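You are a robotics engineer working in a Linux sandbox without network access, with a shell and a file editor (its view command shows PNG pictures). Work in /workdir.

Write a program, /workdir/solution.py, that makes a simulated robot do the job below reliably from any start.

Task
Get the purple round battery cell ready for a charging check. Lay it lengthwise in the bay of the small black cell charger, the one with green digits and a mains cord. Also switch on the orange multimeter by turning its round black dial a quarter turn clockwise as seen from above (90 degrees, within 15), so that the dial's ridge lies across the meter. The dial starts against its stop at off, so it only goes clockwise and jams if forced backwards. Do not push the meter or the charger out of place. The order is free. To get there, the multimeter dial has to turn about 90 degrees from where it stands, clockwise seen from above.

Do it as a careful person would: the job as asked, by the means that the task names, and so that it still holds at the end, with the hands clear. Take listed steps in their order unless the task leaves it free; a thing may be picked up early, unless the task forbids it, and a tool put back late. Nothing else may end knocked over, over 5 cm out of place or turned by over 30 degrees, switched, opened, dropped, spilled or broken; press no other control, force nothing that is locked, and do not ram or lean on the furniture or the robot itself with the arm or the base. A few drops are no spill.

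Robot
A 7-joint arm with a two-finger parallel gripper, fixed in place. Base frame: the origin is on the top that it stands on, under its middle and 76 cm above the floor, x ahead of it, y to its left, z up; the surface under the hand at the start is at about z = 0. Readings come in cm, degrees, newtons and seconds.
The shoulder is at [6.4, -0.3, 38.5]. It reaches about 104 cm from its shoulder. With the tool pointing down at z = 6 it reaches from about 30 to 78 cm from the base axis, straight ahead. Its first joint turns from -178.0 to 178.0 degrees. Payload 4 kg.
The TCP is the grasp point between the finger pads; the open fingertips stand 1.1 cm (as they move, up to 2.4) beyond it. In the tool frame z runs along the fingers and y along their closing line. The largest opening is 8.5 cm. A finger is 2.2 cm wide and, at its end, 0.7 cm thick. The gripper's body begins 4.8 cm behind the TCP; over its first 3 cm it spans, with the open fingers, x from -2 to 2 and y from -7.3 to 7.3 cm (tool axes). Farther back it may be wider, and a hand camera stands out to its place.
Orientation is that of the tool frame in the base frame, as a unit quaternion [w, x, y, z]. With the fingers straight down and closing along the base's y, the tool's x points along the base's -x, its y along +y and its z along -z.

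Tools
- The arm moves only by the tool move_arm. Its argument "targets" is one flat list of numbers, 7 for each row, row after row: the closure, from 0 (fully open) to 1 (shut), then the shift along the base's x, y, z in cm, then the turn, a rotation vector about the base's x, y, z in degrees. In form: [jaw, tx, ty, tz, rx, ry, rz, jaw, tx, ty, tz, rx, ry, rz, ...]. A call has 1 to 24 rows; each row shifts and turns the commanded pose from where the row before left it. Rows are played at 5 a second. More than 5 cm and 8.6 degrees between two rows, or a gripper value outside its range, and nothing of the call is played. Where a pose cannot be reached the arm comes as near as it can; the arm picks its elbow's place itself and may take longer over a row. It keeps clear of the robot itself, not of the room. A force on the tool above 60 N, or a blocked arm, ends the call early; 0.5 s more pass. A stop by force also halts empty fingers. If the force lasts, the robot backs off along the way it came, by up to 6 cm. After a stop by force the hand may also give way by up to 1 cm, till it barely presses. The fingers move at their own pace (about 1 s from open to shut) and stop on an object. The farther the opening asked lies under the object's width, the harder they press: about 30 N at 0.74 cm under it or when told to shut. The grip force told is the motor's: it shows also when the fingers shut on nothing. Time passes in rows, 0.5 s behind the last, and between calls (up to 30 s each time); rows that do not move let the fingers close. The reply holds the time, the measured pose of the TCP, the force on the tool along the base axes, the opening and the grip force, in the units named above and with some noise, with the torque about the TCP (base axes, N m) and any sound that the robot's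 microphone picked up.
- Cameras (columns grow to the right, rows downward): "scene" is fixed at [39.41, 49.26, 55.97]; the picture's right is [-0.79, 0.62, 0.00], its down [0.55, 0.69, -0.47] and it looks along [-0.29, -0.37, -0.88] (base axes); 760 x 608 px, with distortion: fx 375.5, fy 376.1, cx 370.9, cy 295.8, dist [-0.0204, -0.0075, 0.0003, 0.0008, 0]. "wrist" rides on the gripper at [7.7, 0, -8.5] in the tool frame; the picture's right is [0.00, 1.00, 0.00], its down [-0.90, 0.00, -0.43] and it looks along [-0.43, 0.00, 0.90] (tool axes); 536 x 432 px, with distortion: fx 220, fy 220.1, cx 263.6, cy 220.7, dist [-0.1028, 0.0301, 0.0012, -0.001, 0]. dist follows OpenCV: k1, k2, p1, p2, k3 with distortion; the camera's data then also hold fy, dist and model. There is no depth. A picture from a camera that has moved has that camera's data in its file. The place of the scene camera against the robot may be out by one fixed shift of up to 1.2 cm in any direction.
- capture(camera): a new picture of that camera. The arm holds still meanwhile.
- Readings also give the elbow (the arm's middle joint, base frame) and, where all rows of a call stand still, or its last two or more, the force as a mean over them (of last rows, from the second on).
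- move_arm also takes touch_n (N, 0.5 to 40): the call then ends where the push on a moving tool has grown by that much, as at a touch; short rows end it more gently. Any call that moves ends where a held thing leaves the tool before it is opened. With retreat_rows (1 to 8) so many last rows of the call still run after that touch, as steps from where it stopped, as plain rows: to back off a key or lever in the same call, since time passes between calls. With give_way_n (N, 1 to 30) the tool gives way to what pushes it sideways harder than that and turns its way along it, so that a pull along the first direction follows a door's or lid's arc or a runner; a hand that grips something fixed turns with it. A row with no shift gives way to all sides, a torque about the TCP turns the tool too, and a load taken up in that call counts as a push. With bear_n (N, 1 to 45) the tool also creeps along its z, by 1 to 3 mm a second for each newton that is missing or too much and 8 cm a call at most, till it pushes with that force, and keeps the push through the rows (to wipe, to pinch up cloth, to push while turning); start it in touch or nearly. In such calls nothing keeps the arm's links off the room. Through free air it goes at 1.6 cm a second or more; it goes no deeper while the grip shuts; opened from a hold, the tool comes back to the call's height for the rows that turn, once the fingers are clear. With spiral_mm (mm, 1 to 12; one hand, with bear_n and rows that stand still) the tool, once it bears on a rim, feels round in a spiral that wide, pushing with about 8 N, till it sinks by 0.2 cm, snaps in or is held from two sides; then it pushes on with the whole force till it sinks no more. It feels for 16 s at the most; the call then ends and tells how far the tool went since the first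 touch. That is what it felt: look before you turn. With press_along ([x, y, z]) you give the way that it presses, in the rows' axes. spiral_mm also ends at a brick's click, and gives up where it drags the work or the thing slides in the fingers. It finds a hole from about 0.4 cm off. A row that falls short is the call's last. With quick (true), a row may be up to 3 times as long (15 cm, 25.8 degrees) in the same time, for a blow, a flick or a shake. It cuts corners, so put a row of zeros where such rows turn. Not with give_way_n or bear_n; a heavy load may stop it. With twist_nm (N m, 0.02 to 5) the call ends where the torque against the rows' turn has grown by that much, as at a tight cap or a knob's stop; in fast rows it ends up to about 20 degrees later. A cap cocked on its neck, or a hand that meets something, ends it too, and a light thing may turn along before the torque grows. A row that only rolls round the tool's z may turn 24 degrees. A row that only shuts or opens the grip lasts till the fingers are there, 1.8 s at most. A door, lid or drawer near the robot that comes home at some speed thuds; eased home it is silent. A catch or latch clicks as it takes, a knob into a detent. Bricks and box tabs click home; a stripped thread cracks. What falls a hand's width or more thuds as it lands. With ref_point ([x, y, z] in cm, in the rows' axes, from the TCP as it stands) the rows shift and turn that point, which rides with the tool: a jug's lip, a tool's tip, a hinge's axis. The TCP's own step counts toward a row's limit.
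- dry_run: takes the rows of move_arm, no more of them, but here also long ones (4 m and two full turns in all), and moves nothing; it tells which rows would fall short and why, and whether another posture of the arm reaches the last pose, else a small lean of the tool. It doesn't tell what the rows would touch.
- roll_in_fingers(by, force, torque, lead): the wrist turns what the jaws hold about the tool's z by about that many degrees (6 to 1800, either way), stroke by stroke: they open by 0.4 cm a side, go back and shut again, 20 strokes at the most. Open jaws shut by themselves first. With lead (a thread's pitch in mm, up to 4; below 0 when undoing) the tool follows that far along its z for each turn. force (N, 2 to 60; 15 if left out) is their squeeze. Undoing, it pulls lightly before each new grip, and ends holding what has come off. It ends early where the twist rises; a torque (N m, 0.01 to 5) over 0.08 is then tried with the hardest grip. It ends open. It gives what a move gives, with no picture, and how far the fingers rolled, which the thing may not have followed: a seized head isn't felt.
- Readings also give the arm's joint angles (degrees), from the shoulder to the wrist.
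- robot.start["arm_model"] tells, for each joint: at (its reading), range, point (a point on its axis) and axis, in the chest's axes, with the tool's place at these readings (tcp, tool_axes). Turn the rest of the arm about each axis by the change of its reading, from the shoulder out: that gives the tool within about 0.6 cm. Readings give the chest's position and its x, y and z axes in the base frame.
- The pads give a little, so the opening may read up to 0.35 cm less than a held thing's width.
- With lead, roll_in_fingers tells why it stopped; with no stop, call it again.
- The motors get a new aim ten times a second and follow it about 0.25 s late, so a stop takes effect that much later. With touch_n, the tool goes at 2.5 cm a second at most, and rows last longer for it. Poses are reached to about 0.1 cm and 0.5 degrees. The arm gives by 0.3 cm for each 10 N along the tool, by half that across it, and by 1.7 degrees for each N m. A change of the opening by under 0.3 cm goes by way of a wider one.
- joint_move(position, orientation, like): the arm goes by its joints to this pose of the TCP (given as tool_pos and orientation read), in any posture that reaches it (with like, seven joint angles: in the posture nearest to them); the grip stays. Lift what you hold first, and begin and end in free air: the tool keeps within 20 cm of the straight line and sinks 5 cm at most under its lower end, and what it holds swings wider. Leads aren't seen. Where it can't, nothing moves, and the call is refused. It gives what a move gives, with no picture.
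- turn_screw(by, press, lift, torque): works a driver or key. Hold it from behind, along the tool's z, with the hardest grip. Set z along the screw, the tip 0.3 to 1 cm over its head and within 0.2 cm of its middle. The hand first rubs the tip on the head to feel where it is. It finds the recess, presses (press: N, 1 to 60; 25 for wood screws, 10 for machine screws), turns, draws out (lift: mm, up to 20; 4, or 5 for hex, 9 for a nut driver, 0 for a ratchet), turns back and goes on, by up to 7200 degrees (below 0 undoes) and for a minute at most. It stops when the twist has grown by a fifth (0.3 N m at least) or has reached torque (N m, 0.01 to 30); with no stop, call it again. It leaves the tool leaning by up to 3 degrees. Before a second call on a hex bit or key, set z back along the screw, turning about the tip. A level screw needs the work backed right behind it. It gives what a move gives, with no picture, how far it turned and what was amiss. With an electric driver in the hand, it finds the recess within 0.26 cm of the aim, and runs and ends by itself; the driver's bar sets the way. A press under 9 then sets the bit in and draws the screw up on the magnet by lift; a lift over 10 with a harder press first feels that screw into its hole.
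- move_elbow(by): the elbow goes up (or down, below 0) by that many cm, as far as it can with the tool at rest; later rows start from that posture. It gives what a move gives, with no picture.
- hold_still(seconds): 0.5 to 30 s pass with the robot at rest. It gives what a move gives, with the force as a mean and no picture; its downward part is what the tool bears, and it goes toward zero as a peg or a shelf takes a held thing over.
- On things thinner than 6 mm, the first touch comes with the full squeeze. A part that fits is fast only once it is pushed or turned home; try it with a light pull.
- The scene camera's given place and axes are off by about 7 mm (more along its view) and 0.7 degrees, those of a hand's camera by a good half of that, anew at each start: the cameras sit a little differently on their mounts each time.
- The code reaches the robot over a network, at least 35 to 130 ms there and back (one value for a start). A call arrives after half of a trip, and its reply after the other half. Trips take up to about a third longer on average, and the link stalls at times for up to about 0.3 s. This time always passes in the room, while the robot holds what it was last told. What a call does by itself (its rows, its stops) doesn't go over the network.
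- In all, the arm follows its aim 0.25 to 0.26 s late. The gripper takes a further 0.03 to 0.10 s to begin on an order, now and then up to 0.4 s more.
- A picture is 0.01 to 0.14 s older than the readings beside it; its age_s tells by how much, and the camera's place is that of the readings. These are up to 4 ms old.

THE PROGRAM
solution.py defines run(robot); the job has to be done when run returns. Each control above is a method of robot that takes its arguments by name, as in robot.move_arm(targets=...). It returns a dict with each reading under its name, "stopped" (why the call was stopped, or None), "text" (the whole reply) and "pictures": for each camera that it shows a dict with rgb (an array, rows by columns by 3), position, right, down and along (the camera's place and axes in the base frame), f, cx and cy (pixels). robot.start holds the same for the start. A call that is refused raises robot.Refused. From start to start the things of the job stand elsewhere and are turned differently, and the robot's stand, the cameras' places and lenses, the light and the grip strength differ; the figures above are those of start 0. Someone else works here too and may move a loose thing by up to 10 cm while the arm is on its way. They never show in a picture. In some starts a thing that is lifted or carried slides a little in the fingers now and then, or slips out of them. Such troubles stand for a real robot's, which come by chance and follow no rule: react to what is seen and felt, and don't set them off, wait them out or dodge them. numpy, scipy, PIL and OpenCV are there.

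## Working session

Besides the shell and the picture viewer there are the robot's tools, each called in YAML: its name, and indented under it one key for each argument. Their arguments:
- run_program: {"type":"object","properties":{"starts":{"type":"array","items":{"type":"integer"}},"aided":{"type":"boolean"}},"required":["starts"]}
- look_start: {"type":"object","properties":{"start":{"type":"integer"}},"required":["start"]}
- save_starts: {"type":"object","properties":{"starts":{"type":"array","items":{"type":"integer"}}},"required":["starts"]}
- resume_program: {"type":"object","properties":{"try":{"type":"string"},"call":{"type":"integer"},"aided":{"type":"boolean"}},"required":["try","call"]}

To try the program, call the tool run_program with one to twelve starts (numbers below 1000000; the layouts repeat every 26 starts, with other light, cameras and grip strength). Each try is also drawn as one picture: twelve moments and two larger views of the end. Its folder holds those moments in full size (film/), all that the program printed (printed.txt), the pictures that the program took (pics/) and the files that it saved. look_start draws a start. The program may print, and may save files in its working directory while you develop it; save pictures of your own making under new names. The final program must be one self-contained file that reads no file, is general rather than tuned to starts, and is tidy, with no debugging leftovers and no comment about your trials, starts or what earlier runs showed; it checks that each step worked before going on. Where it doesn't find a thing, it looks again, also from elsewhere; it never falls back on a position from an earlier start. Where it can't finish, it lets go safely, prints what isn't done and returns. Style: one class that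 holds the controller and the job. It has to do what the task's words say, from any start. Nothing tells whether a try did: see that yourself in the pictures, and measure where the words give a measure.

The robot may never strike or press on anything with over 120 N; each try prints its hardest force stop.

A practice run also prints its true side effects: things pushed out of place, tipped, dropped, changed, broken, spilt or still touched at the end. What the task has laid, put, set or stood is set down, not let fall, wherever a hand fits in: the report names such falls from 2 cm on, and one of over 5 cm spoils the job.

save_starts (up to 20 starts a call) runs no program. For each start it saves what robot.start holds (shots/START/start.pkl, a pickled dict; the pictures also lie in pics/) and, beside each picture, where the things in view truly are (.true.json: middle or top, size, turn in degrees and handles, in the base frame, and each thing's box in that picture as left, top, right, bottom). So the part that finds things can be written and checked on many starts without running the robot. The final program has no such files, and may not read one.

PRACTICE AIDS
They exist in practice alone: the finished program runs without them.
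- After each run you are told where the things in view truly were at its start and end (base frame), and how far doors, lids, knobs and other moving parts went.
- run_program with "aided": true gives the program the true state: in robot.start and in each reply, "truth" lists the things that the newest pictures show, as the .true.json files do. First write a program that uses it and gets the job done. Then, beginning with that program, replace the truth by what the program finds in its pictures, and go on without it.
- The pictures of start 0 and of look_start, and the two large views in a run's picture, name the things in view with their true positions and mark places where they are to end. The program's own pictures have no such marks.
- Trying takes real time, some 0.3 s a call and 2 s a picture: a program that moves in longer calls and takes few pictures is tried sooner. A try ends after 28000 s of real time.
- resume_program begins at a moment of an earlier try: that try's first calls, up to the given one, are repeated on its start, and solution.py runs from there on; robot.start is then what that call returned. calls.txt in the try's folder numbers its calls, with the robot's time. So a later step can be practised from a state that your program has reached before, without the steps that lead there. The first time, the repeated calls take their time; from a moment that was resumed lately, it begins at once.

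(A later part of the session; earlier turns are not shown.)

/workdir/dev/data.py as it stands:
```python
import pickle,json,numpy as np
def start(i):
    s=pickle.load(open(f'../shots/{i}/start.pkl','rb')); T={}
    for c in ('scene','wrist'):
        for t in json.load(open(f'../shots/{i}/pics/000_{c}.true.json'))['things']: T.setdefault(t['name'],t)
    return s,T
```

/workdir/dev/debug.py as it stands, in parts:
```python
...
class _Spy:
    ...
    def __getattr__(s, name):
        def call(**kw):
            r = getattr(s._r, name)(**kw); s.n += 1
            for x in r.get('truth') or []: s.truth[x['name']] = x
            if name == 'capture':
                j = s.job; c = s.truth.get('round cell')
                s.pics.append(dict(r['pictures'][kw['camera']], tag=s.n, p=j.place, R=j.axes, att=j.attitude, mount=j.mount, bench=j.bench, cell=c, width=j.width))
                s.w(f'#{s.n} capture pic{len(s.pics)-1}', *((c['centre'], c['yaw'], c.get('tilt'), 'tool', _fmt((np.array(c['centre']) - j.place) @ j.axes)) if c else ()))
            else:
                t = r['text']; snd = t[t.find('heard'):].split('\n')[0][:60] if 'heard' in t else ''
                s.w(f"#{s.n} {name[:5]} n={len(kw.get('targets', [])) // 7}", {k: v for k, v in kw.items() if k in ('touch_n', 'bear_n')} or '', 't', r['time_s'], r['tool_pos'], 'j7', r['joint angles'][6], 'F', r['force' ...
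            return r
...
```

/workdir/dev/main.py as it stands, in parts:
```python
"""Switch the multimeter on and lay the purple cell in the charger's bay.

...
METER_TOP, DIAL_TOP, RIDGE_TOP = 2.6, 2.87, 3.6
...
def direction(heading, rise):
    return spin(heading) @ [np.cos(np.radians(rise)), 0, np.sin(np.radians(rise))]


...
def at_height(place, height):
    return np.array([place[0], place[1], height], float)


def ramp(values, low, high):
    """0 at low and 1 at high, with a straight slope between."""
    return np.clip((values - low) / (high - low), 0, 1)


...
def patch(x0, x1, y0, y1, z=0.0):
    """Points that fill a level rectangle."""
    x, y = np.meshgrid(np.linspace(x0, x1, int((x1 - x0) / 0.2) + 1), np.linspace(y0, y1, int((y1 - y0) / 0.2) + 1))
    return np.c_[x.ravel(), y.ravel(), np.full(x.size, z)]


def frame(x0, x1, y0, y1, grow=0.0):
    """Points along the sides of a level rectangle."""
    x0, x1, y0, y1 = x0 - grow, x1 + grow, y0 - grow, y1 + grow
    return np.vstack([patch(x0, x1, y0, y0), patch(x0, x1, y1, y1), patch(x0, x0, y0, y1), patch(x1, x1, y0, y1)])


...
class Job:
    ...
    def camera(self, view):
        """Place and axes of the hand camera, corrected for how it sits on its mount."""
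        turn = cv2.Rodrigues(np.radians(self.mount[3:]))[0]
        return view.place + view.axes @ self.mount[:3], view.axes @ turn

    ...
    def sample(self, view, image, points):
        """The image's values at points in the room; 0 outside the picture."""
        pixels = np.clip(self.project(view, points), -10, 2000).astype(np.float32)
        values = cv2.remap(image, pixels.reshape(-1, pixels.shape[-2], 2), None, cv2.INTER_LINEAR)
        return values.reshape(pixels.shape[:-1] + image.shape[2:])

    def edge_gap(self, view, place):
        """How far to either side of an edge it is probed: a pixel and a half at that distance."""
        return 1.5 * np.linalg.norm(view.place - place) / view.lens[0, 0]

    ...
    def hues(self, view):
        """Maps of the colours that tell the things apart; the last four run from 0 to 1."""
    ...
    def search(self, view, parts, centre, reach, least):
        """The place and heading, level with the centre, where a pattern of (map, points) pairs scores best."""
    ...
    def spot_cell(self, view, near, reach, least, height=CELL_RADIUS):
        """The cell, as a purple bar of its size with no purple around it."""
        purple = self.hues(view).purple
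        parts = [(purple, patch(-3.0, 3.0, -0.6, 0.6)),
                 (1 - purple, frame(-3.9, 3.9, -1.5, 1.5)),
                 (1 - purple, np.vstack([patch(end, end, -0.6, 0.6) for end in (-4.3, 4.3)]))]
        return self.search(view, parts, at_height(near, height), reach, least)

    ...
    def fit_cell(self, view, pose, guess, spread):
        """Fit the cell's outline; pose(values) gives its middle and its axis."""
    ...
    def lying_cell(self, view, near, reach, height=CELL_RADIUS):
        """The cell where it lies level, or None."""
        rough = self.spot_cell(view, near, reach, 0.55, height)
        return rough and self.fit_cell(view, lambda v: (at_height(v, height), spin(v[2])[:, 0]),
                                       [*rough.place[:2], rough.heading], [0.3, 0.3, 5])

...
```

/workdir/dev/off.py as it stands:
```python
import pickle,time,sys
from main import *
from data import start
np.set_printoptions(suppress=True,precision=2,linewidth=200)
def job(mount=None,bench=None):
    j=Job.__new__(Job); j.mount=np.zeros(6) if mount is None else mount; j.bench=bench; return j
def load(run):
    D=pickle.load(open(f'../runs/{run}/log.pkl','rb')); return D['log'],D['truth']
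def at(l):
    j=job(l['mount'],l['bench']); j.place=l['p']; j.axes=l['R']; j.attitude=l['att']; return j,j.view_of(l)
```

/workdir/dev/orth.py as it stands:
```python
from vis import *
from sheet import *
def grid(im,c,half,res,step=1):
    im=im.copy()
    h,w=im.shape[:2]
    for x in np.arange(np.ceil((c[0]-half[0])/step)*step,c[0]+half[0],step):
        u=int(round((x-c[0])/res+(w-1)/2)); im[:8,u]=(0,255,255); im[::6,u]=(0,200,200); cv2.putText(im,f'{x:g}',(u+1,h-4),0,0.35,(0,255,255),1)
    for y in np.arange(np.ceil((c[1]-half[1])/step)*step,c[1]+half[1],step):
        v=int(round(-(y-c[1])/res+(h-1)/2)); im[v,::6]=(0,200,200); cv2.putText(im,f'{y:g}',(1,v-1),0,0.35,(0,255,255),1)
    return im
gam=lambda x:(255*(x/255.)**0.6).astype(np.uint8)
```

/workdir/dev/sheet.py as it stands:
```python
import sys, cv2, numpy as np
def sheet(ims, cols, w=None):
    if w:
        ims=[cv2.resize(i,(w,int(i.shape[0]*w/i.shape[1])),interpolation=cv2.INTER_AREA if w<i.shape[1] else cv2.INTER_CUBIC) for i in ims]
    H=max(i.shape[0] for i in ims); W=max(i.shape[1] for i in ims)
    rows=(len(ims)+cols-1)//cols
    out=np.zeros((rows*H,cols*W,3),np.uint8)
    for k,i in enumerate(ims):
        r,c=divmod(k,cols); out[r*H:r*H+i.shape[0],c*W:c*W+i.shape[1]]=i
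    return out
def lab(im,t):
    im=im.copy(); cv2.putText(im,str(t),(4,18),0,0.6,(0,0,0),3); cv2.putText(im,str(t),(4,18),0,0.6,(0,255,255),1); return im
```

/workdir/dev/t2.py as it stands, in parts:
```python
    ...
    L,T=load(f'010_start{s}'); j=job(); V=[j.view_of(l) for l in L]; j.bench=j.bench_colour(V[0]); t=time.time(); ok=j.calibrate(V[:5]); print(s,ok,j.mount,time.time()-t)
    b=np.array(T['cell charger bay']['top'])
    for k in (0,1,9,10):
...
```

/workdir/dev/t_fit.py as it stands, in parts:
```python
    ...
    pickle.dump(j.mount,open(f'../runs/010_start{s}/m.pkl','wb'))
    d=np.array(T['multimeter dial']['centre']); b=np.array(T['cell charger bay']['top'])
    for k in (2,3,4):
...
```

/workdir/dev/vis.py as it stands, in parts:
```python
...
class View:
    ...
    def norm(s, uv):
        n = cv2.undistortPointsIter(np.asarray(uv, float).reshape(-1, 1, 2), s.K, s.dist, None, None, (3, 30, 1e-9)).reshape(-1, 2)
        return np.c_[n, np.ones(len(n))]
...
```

View /workdir/start0/pics/000_scene.png

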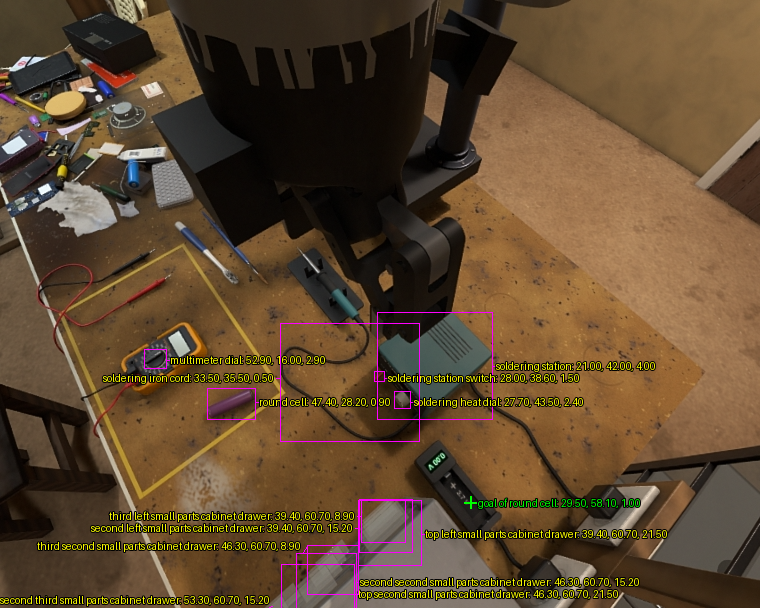

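```bash
cd /workdir/dev; cat > t6.py <<'EOF'
from off import *
from orth import *
L,T=load('013_start5')
ims=[]
for i in (0,1):
    j,v=at(L[i]); j.mount=L[-1]['mount']
    import main
    P=main.grid((40,28),34,0,0.1)
    im=np.exp(j.sample(v,v.log,P))-6
    im=np.clip(im,0,255); im=(255*(im/255)**0.7).astype(np.uint8)[::-1,:,::-1].copy()
    for x in range(10,75,10):
        u=int((x-6)/0.1); cv2.line(im,(u,0),(u,680),(255,255,255),1); cv2.putText(im,str(x),(u+2,12),0,0.4,(0,255,255),1)
    for y in range(0,65,10):
        u=int((62-y)/0.1); cv2.line(im,(0,u),(680,u),(255,255,255),1); cv2.putText(im,str(y),(2,u-2),0,0.4,(0,255,255),1)
    ims.append(im)
cv2.imwrite('s1.png',np.hstack(ims))
import json,glob
for s in range(26):
    t=json.load(open(glob.glob(f'../shots/{s}/pics/*scene.true.json')[0]))
    t=t['things'] if isinstance(t,dict) and 'things' in t else t
    d={x['name']:x for x in t}
    print(s,[ (d[k]['centre'][:2],d[k].get('yaw')) for k in ('round cell','multimeter','cell charger') if k in d])
EOF
python t6.py
```

```text
0 [([47.4, 28.2], -13.0)]
1 [([44.9, 21.1], 127.0)]
2 [([49.2, 15.4], 21.0), ([52.0, 6.0], 90.0)]
3 [([43.7, 17.4], 92.0), ([52.0, 11.0], 90.0)]
4 [([49.7, 13.2], -156.0), ([52.0, 6.0], 90.0)]
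5 [([42.6, 18.0], -4.0), ([29.5, 51.5], 0.0)]
6 [([60.4, 18.1], 178.0), ([29.5, 51.5], 0.0)]
7 [([60.3, 25.8], -19.0), ([29.5, 56.5], 0.0)]
8 [([63.4, 20.3], -73.0)]
9 [([53.2, 19.8], -164.0)]
10 [([40.7, 7.4], -121.0), ([52.0, 6.0], 90.0)]
11 [([43.9, 19.5], -54.0), ([52.0, 11.0], 90.0)]
12 [([50.4, 13.1], 48.0), ([52.0, 21.0], 90.0)]
13 [([48.9, 20.7], 83.0), ([29.5, 51.5], 0.0)]
14 [([49.9, 23.3], -144.0)]
15 [([43.8, 19.5], -23.0), ([29.5, 51.5], 0.0)]
16 [([62.7, 26.7], 87.0)]
17 [([60.9, 25.4], -14.0), ([52.0, 16.0], 90.0)]
18 [([47.3, 18.6], -163.0), ([52.0, 11.0], 90.0)]
19 [([60.1, 19.5], -11.0), ([29.5, 46.5], 0.0)]
20 [([42.9, 23.6], -85.0), ([52.0, 11.0], 90.0)]
21 [([56.8, 30.7], -152.0), ([29.5, 56.5], 0.0)]
22 [([60.1, 24.2], -79.0), ([29.5, 51.5], 0.0)]
23 [([45.2, 3.1], 45.0)]
24 [([46.5, 23.3], -36.0)]
25 [([53.2, 20.2], -40.0), ([52.0, 11.0], 90.0)]
```

View /workdir/dev/s1.png

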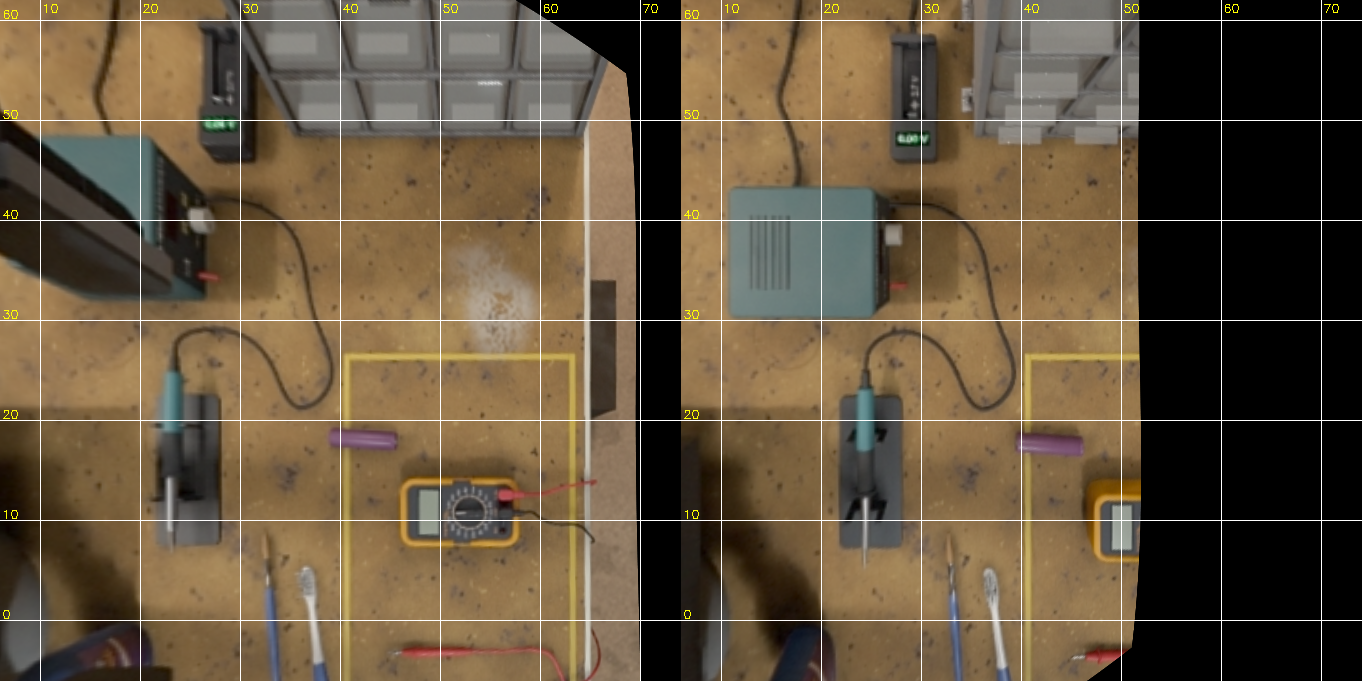

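```bash
cd /workdir/dev; cat > t7.py <<'EOF'
from off import *
import glob,os
def free(j,view,rough):
    sight=j.camera(view)[0]-rough.place; sight/=sight[2]
    return j.fit_cell(view,lambda v:(at_height(v,rough.place[2])+v[2]*sight,direction(*v[3:])),[*rough.place[:2],0,rough.heading,0],[0.3,0.3,1.0,5,5])
for d in sorted(glob.glob('../runs/013_*')):
    L,T=load(os.path.basename(d))
    for i,l in enumerate(L):
        c=l['cell']
        if i<6 or not c or 1.4<l['width']<2.1 or np.linalg.norm(np.array(c['centre'])-l['p'])>11 or l['width']>5: continue
        j,v=at(l)
        r=j.spot_cell(v,np.array(c['centre']),4,0.5)
        if not r: print(d[8:],i,'none',c['centre']); continue
        a=j.lying_cell(v,np.array(c['centre']),4); b=free(j,v,r)
        f=lambda x:x and f"{x.place-c['centre']} {x.contrast.sum():.2f}"
        print(d[12:],i,f"z{l['p'][2]:.0f}",c['centre'][2],'level',f(a),'free',f(b),b and f'{b.values[4]:.0f}')
EOF
python t7.py | tr -s ' '; python - <<'EOF'
import cv2,pickle,numpy as np
L=pickle.load(open('../runs/013_start5/log.pkl','rb'))['log']
a=L[1]['rgb'][:,:,::-1]; b=L[15]['rgb'][:,:,::-1]
g=lambda im:(255*(im/255)**0.6).astype(np.uint8)
cv2.imwrite('s1.png',np.hstack([cv2.resize(g(a),None,fx=1.3,fy=1.3),cv2.resize(g(b),None,fx=1.3,fy=1.3)]))
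EOF
```

```text
start0 7 z8 0.9 level [-0.06 -0.08 -0.02] 0.60 free [-0.2 -0.05 0.27] 0.67 -10
start0 8 z3 0.9 level [-0.06 -0.06 -0.02] 0.56 free [-0.49 0.03 -0.03] 0.57 -8
start0 11 z7 2.8 level [ 0.16 1.76 -1.92] 0.46 free [-0.1 -0.16 0.48] 0.73 -7
start0 12 z7 1.9 level [ 0.06 0.82 -1.02] 0.67 free [-0.14 -0.05 0.55] 0.75 -11
start10 7 z8 0.9 level [-0.03 0.01 -0.02] 0.52 free [-0.26 -0.36 0. ] 0.62 10
start10 8 z8 0.9 level [-0.03 -0.02 -0.02] 0.66 free [-0.15 -0.23 0.49] 0.70 -7
start10 9 z3 0.9 level [ 0. -0.07 -0.02] 0.72 free [ 0.11 -0.1 -0.19] 0.74 2
start10 10 z8 0.9 level [-0.01 -0.06 -0.02] 0.66 free [-0.04 -0.01 0.08] 0.70 -7
start10 11 z8 0.9 level [ 0.02 -0.01 -0.02] 0.80 free [-0.14 -0.31 0.65] 0.84 -8
start10 12 z3 0.9 level [ 0.02 -0.04 -0.02] 0.50 free [-0.03 -0.12 0.15] 0.52 -3
start10 16 z7 2.7 level None free None None
start10 17 z8 2.7 level [ 0.02 0.81 -1.82] 0.58 free [-0.06 -0.3 0.46] 0.75 -16
start10 18 z8 2.7 level [-0. 0.92 -1.82] 0.60 free [-0.06 -0.32 0.35] 0.72 -15
start10 19 z4 2.6 level [ 0.14 1.29 -1.72] 0.54 free [-0. -0.03 0.02] 0.64 -13
start10 20 z8 2.6 level [ 0.05 0.91 -1.72] 0.60 free [-0.11 -0.31 0.41] 0.72 -16
start10 21 z7 2.6 level [ 0.04 0.92 -1.72] 0.54 free [-0.12 -0.23 0.33] 0.65 -15
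start10 22 z8 2.6 level [ 0.01 0.89 -1.72] 0.55 free [-0.11 -0.29 0.39] 0.67 -16
start10 23 z5 2.5 level [-0.03 0.83 -1.62] 0.43 free [ 0.03 0. -0.05] 0.55 -12
start10 24 z8 2.5 level [ 0. 0.88 -1.62] 0.64 free [ 0.02 -0.16 0.19] 0.74 -13
start10 25 z8 2.5 level [ 0.17 0.95 -1.62] 0.61 free [-0.05 -0.17 0.24] 0.70 -13
start10 26 z5 2.5 level [ 0.23 1.09 -1.62] 0.69 free [-0. -0.13 0.09] 0.79 -12
start10 27 z8 2.5 level [ 0.16 0.91 -1.62] 0.61 free [-0.02 -0.15 0.15] 0.69 -13
start10 28 z6 2.5 level [ 0.1 0.72 -1.62] 0.46 free [-0.04 -0.06 0.11] 0.62 -13
start10 29 z8 2.5 level [ 0.14 0.94 -1.62] 0.68 free [-0.03 -0.2 0.26] 0.78 -14
start10 30 z6 2.5 level [ 0.12 0.62 -1.62] 0.46 free [-0.01 -0.12 0.07] 0.62 -13
start10 31 z8 2.5 level [ 0.15 0.88 -1.62] 0.66 free [-0.02 -0.26 0.29] 0.78 -14
start10 32 z6 2.5 level [ 0.16 0.72 -1.62] 0.48 free [ 0.01 -0.04 0.08] 0.65 -13
start11 11 z8 0.9 level [-0.06 0.09 -0.02] 0.66 free [ 0.03 -0. 0.48] 0.71 -10
start11 12 z3 0.9 level [-0.07 0.04 -0.02] 0.63 free [-0.07 0.03 0.1 ] 0.68 -4
start11 15 z7 2.8 level [ 0.2 1.64 -1.92] 0.54 free [-0.06 0.01 0.31] 0.81 -7
start11 16 z7 1.9 level [ 0.02 0.8 -1.02] 0.71 free [-0.19 0.05 0.46] 0.81 -10
start12 7 z8 0.9 level [-0.1 0.08 -0.02] 0.64 free [-0.13 0.07 0.55] 0.76 13
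start12 8 z3 0.9 level [-0.08 0.05 -0.02] 0.49 free [-0.26 -0.12 0.18] 0.47 9
start12 11 z7 2.8 level [ 0.1 1.9 -1.92] 0.41 free [-0.08 0.04 0.44] 0.62 -8
start12 12 z7 1.9 level [ 0.02 0.97 -1.02] 0.65 free [-0.11 -0. 0.63] 0.73 -11
start13 7 z8 0.9 level [ 0.05 -0.06 -0.02] 0.63 free [0.07 0.29 0.66] 0.66 8
start13 8 z3 0.9 level [ 0.05 -0.04 -0.02] 0.76 free [0.07 0.07 0.22] 0.77 3
start13 9 z8 0.9 level [ 0.01 -0.02 -0.02] 0.57 free [-0.03 0.04 0.19] 0.61 9
start13 10 z8 0.9 level [ 0.06 0.03 -0.02] 0.63 free [0.23 0.1 0.63] 0.68 10
start13 11 z3 0.9 level [ 0.03 0.04 -0.02] 0.59 free [0.14 0.11 0.31] 0.61 5
start13 13 z8 0.9 level [ 0.04 0.11 -0.02] 0.67 free [ 0.07 -0.25 0.71] 0.70 -8
start13 14 z3 0.9 level [-0.03 0.11 -0.02] 0.61 free [-0.03 -0.03 0.3 ] 0.63 -4
start13 17 z7 2.8 level [ 0.24 1.79 -1.92] 0.45 free [-0.04 -0.07 0.57] 0.69 -8
start13 18 z7 1.9 level [ 0.25 0.87 -1.02] 0.54 free [-0.02 0.06 0.53] 0.63 -10
start3 7 z8 0.9 level [-0.01 -0.06 -0.02] 0.63 free [-0.01 0.02 0.23] 0.66 6
start3 8 z3 0.9 level [-0.02 -0.07 -0.02] 0.56 free [-0.03 -0.03 0.1 ] 0.57 3
start3 11 z7 2.8 level [ 0.05 1.82 -1.92] 0.77 free [-0.02 0.4 0.43] 1.01 -16
start3 12 z7 1.9 level [ 0.19 0.77 -1.02] 0.59 free [0.03 0.04 0.29] 0.72 -9
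start5 11 z8 0.9 level [-0.08 0.06 -0.02] 0.61 free [-0.3 0.08 0.15] 0.67 10
start5 12 z3 0.9 level [-0.1 0.07 -0.02] 0.56 free [-0.48 0.09 -0.07] 0.58 7
start5 15 z7 2.8 level [ 0.15 1.77 -1.92] 0.46 free [-0.02 0.05 0.36] 0.70 -7
start5 16 z7 1.9 level [ 0.09 0.89 -1.02] 0.59 free [-0.07 0.03 0.54] 0.69 -10
start9 7 z8 0.9 level [ 0.14 -0.04 -0.02] 0.52 free [-0.05 -0.09 0.28] 0.65 11
start9 8 z8 0.9 level [ 0.17 -0.05 -0.02] 0.60 free [-0.06 -0.11 0.58] 0.64 -9
013_start9 9 none [58.3, 18.2, 0.9]
start9 10 z8 0.9 level [-0.01 0.44 -0.02] 0.50 free [ 1.64 0.51 -1.27] 0.57 -4
start9 11 z8 0.9 level [ 0.11 -0.04 -0.02] 0.64 free [-0.08 0.02 0.58] 0.70 -10
start9 12 z8 0.9 level [ 0.11 -0.05 -0.02] 0.61 free [ 0.07 -0.06 0.48] 0.67 -11
start9 13 z3 0.9 level [ 0.09 -0.02 -0.02] 0.56 free [ 0.06 -0.02 0.2 ] 0.61 -6
start9 17 z7 2.8 level [ 0.28 1.65 -1.92] 0.40 free [-0.04 -0.24 0.71] 0.67 -9
start9 18 z7 1.9 level [ 0.27 0.75 -1.02] 0.63 free [ 0.02 -0.17 0.76] 0.76 -12
```

View /workdir/dev/s1.png

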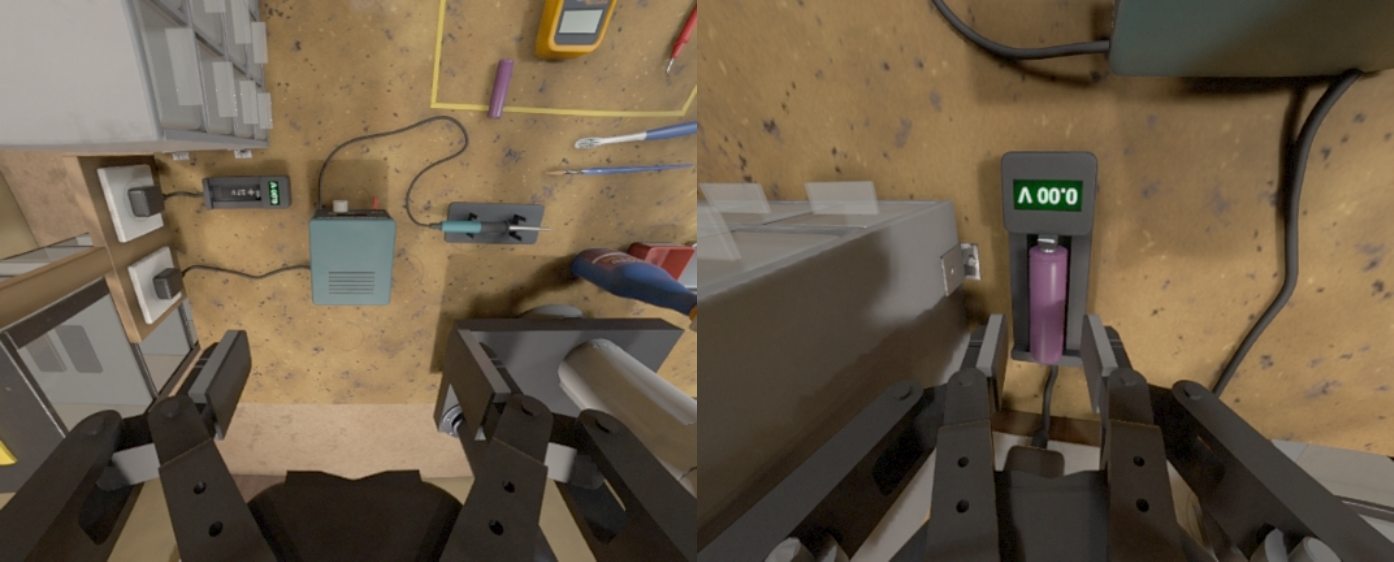

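```bash
cd /workdir/dev; sed -i 's/direction(\*v\[3:\])),\[\*rough.place\[:2\],0,rough.heading,0\],\[0.3,0.3,1.0,5,5\])/direction(v[3],0)),[*rough.place[:2],0,rough.heading],[0.3,0.3,1.0,5])/; s/,b and f.{b.values\[4\]:.0f}.)/)/' t7.py; python t7.py | tr -s ' ' | awk '{print}' | sed 's/level.*free/free/' | paste - - | cut -c1-150
```

```text
start0 7 z8 0.9 free [-0.44 -0. -0.48] 0.61	start0 8 z3 0.9 free [-0.19 -0.04 -0.17] 0.58
start0 11 z7 2.8 free [-0.01 0.09 -0.1 ] 0.69	start0 12 z7 1.9 free [ 0. 0.34 -0.42] 0.69
start10 7 z8 0.9 free [-0.71 -1.15 -1.4 ] 0.58	start10 8 z8 0.9 free [ 0.08 0.2 -0.32] 0.68
start10 9 z3 0.9 free [ 0.07 -0.09 -0.13] 0.74	start10 10 z8 0.9 free [ 0.14 -0.03 -0.29] 0.68
start10 11 z8 0.9 free [ 0.08 0.1 -0.17] 0.80	start10 12 z3 0.9 free [ 0.06 0.03 -0.14] 0.51
start10 16 z7 2.7 free None	start10 17 z8 2.7 free [ 0.01 0.54 -1.35] 0.63
start10 18 z8 2.7 free [-0. 0.77 -1.59] 0.61	start10 19 z4 2.6 free [ 0.15 1.15 -1.57] 0.55
start10 20 z8 2.6 free [ 0.05 0.87 -1.66] 0.60	start10 21 z7 2.6 free [ 0.04 0.82 -1.56] 0.54
start10 22 z8 2.6 free [ 0.01 0.84 -1.63] 0.55	start10 23 z5 2.5 free [-0. 0.62 -1.23] 0.48
start10 24 z8 2.5 free [ 0.01 0.73 -1.4 ] 0.65	start10 25 z8 2.5 free [ 0.16 0.89 -1.52] 0.61
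start10 26 z5 2.5 free [ 0.23 1.04 -1.56] 0.69	start10 27 z8 2.5 free [ 0.15 0.86 -1.54] 0.61
start10 28 z6 2.5 free [ 0.09 0.5 -1.17] 0.52	start10 29 z8 2.5 free [ 0.13 0.86 -1.51] 0.68
start10 30 z6 2.5 free [ 0.11 0.39 -1.13] 0.54	start10 31 z8 2.5 free [ 0.15 0.82 -1.54] 0.66
start10 32 z6 2.5 free [ 0.13 0.46 -1.09] 0.56	start11 11 z8 0.9 free [-0.2 0.26 -0.32] 0.68
start11 12 z3 0.9 free [-0.14 0.15 -0.21] 0.67	start11 15 z7 2.8 free [ 0.02 0.22 -0.23] 0.78
start11 16 z7 1.9 free [-0.06 0.35 -0.37] 0.76	start12 7 z8 0.9 free [-0.46 -0.33 -0.6 ] 0.64
start12 8 z3 0.9 free [-0.61 -0.52 -0.67] 0.45	start12 11 z7 2.8 free [-0.01 0.28 -0.16] 0.59
start12 12 z7 1.9 free [-0.02 0.36 -0.29] 0.67	start13 7 z8 0.9 free [ 0.05 -0.16 -0.16] 0.63
start13 8 z3 0.9 free [ 0.06 -0.06 -0.04] 0.76	start13 9 z8 0.9 free [-0.02 -0.18 -0.38] 0.59
start13 10 z8 0.9 free [-0.12 -0.07 -0.27] 0.64	start13 11 z3 0.9 free [-0.03 -0. -0.12] 0.60
start13 13 z8 0.9 free [ 0.02 0.23 -0.18] 0.68	start13 14 z3 0.9 free [-0.03 0.16 -0.08] 0.62
start13 17 z7 2.8 free [ 0.05 0.19 -0.09] 0.65	start13 18 z7 1.9 free [ 0.16 0.47 -0.42] 0.58
start3 7 z8 0.9 free [-0. -0.22 -0.24] 0.64	start3 8 z3 0.9 free [-0.01 -0.13 -0.09] 0.56
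start3 11 z7 2.8 free [-0.06 -0.14 0.93] 0.77	start3 12 z7 1.9 free [ 0.11 0.27 -0.34] 0.68
start5 11 z8 0.9 free [-0.38 0.05 -0.4 ] 0.63	start5 12 z3 0.9 free [-0.16 0.07 -0.09] 0.57
start5 15 z7 2.8 free [ 0.04 0.27 -0.18] 0.68	start5 16 z7 1.9 free [ 0.02 0.3 -0.22] 0.64
start9 7 z8 0.9 free [-0.91 -0.37 -1.23] 0.60	start9 8 z8 0.9 free [ 0.32 -0.01 -0.24] 0.61
013_start9 9 none [58.3, 18.2, 0.9]	start9 10 z8 0.9 free [ 3.22 0.56 -2.79] 0.57
start9 11 z8 0.9 free [ 0.46 -0.02 -0.46] 0.66	start9 12 z8 0.9 free [ 0.39 0.01 -0.41] 0.63
start9 13 z3 0.9 free [ 0.26 0.02 -0.23] 0.59	start9 17 z7 2.8 free [ 0.09 0.05 -0.05] 0.63
start9 18 z7 1.9 free [ 0.19 0.22 -0.28] 0.68	
```

```bash
cd /workdir/dev; cat > t5.py <<'EOF'
from off import *
import glob,os
def spot(j,view,near,mode):
    hue=j.hues(view)
    px=1.5/j.edge_gap(view,at_height(near,METER_TOP))
    if mode==0: contrast=hue.light-cv2.blur(hue.light,(41,41))
    else: contrast=np.log(cv2.GaussianBlur(np.exp(hue.light),(0,0),0.35*px))-cv2.GaussianBlur(hue.light,(0,0),2.5*px)
    lo,hi={0:(-0.2,0.2),1:(0.0,0.5),2:(0.1,0.6)}[mode]
    parts=[(hue.orange,frame(-4.4,6.2,-2.9,2.9)),
           (hue.grey*ramp(contrast,0.5,0.0),patch(-2.0,2.0,-2.0,2.0)),
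           (hue.grey*ramp(contrast,lo,hi),patch(3.2,4.4,-1.6,1.6))]
    a=j.search(view,parts,at_height(near,METER_TOP),0.9,0.0)
    b=j.search(view,parts,at_height(near-[2,0],METER_TOP),0.9,0.0)
    return f'{a.score:.2f} {b.score:.2f}'
for d in sorted(glob.glob('../runs/01[23]_*')):
    L,T=load(os.path.basename(d)); near=np.array(T['multimeter dial']['centre'][:2])
    o=[]
    for i in (0,5,6):
        j,v=at(L[i]); j.bench=L[-1]['bench']
        o.append(' | '.join(spot(j,v,near,m) for m in (0,1,2)))
    print(os.path.basename(d)[4:],'  ## '.join(o))
EOF
python t5.py
```

```text
start1 0.51 0.33 | 0.54 0.12 | 0.45 0.05  ## 0.57 0.34 | 0.62 0.18 | 0.55 0.10  ## 0.43 0.37 | 0.36 0.20 | 0.24 0.11
start2 0.42 0.25 | 0.44 0.13 | 0.37 0.09  ## 0.48 0.29 | 0.54 0.14 | 0.49 0.07  ## 0.33 0.33 | 0.37 0.18 | 0.26 0.10
start4 0.49 0.31 | 0.52 0.10 | 0.49 0.06  ## 0.60 0.34 | 0.65 0.16 | 0.62 0.10  ## 0.37 0.36 | 0.37 0.19 | 0.26 0.11
start6 0.55 0.32 | 0.53 0.08 | 0.41 0.03  ## 0.55 0.36 | 0.62 0.17 | 0.49 0.09  ## 0.42 0.40 | 0.36 0.20 | 0.23 0.11
start7 0.46 0.29 | 0.49 0.17 | 0.43 0.14  ## 0.57 0.34 | 0.62 0.18 | 0.56 0.10  ## 0.37 0.34 | 0.37 0.21 | 0.25 0.12
start8 0.49 0.29 | 0.53 0.10 | 0.47 0.04  ## 0.58 0.31 | 0.61 0.16 | 0.56 0.08  ## 0.40 0.33 | 0.38 0.20 | 0.26 0.12
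start0 0.52 0.30 | 0.54 0.20 | 0.47 0.16  ## 0.56 0.33 | 0.62 0.15 | 0.56 0.08  ## 0.36 0.37 | 0.43 0.21 | 0.30 0.12
start10 0.48 0.29 | 0.49 0.19 | 0.44 0.15  ## 0.56 0.31 | 0.58 0.14 | 0.54 0.07  ## 0.36 0.32 | 0.41 0.17 | 0.29 0.09
start11 0.54 0.30 | 0.56 0.09 | 0.46 0.03  ## 0.58 0.34 | 0.65 0.14 | 0.56 0.07  ## 0.38 0.37 | 0.33 0.18 | 0.19 0.09
start12 0.55 0.31 | 0.57 0.15 | 0.48 0.10  ## 0.56 0.33 | 0.61 0.17 | 0.54 0.09  ## 0.37 0.35 | 0.35 0.22 | 0.23 0.14
start13 0.51 0.29 | 0.52 0.09 | 0.42 0.03  ## 0.56 0.35 | 0.63 0.16 | 0.53 0.08  ## 0.38 0.34 | 0.33 0.19 | 0.20 0.09
start3 0.47 0.25 | 0.47 0.09 | 0.41 0.04  ## 0.59 0.34 | 0.64 0.19 | 0.60 0.11  ## 0.41 0.34 | 0.31 0.21 | 0.21 0.12
start5 0.53 0.31 | 0.55 0.10 | 0.46 0.04  ## 0.57 0.35 | 0.67 0.16 | 0.59 0.08  ## 0.39 0.40 | 0.38 0.20 | 0.25 0.11
start9 0.51 0.31 | 0.53 0.10 | 0.43 0.04  ## 0.56 0.35 | 0.61 0.16 | 0.52 0.09  ## 0.43 0.40 | 0.39 0.20 | 0.26 0.12
```

```bash
cd /workdir/dev; python - <<'EOF'
s=open('t5.py').read()
s=s.replace("    lo,hi=","""    if mode==2:
        k=np.ones((round(0.7*px),)*2)
        contrast=cv2.morphologyEx(hue.light,cv2.MORPH_CLOSE,k)-cv2.GaussianBlur(hue.light,(0,0),2.5*px)
    if mode==0:
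        contrast=cv2.medianBlur((40*hue.light).astype(np.uint8),round(1.2*px)|1)/40-cv2.GaussianBlur(hue.light,(0,0),2.5*px)
    lo,hi=""").replace("0:(-0.2,0.2)","0:(0.0,0.4)").replace("2:(0.1,0.6)","2:(0.0,0.5)")
open('t5.py','w').write(s)
EOF
python t5.py | head -8
```

```text
start1 0.58 0.14 | 0.54 0.12 | 0.48 0.16  ## 0.79 0.08 | 0.62 0.18 | 0.40 0.19  ## 0.57 0.09 | 0.36 0.20 | 0.41 0.18
start2 0.46 0.15 | 0.44 0.13 | 0.40 0.17  ## 0.67 0.13 | 0.54 0.14 | 0.32 0.18  ## 0.54 0.12 | 0.37 0.18 | 0.32 0.17
start4 0.55 0.11 | 0.52 0.10 | 0.43 0.15  ## 0.81 0.18 | 0.65 0.16 | 0.41 0.21  ## 0.55 0.07 | 0.37 0.19 | 0.36 0.20
start6 0.58 0.12 | 0.53 0.08 | 0.53 0.12  ## 0.76 0.13 | 0.62 0.17 | 0.43 0.22  ## 0.52 0.15 | 0.36 0.20 | 0.41 0.23
start7 0.52 0.19 | 0.49 0.17 | 0.40 0.19  ## 0.78 0.17 | 0.62 0.18 | 0.39 0.20  ## 0.59 0.10 | 0.37 0.21 | 0.39 0.18
start8 0.56 0.11 | 0.53 0.10 | 0.44 0.15  ## 0.78 0.07 | 0.61 0.16 | 0.40 0.18  ## 0.58 0.09 | 0.38 0.20 | 0.40 0.18
start0 0.57 0.23 | 0.54 0.20 | 0.48 0.22  ## 0.77 0.10 | 0.62 0.15 | 0.39 0.19  ## 0.64 0.11 | 0.43 0.21 | 0.39 0.20
start10 0.53 0.22 | 0.49 0.19 | 0.43 0.21  ## 0.73 0.06 | 0.58 0.14 | 0.38 0.16  ## 0.58 0.06 | 0.41 0.17 | 0.37 0.17
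```

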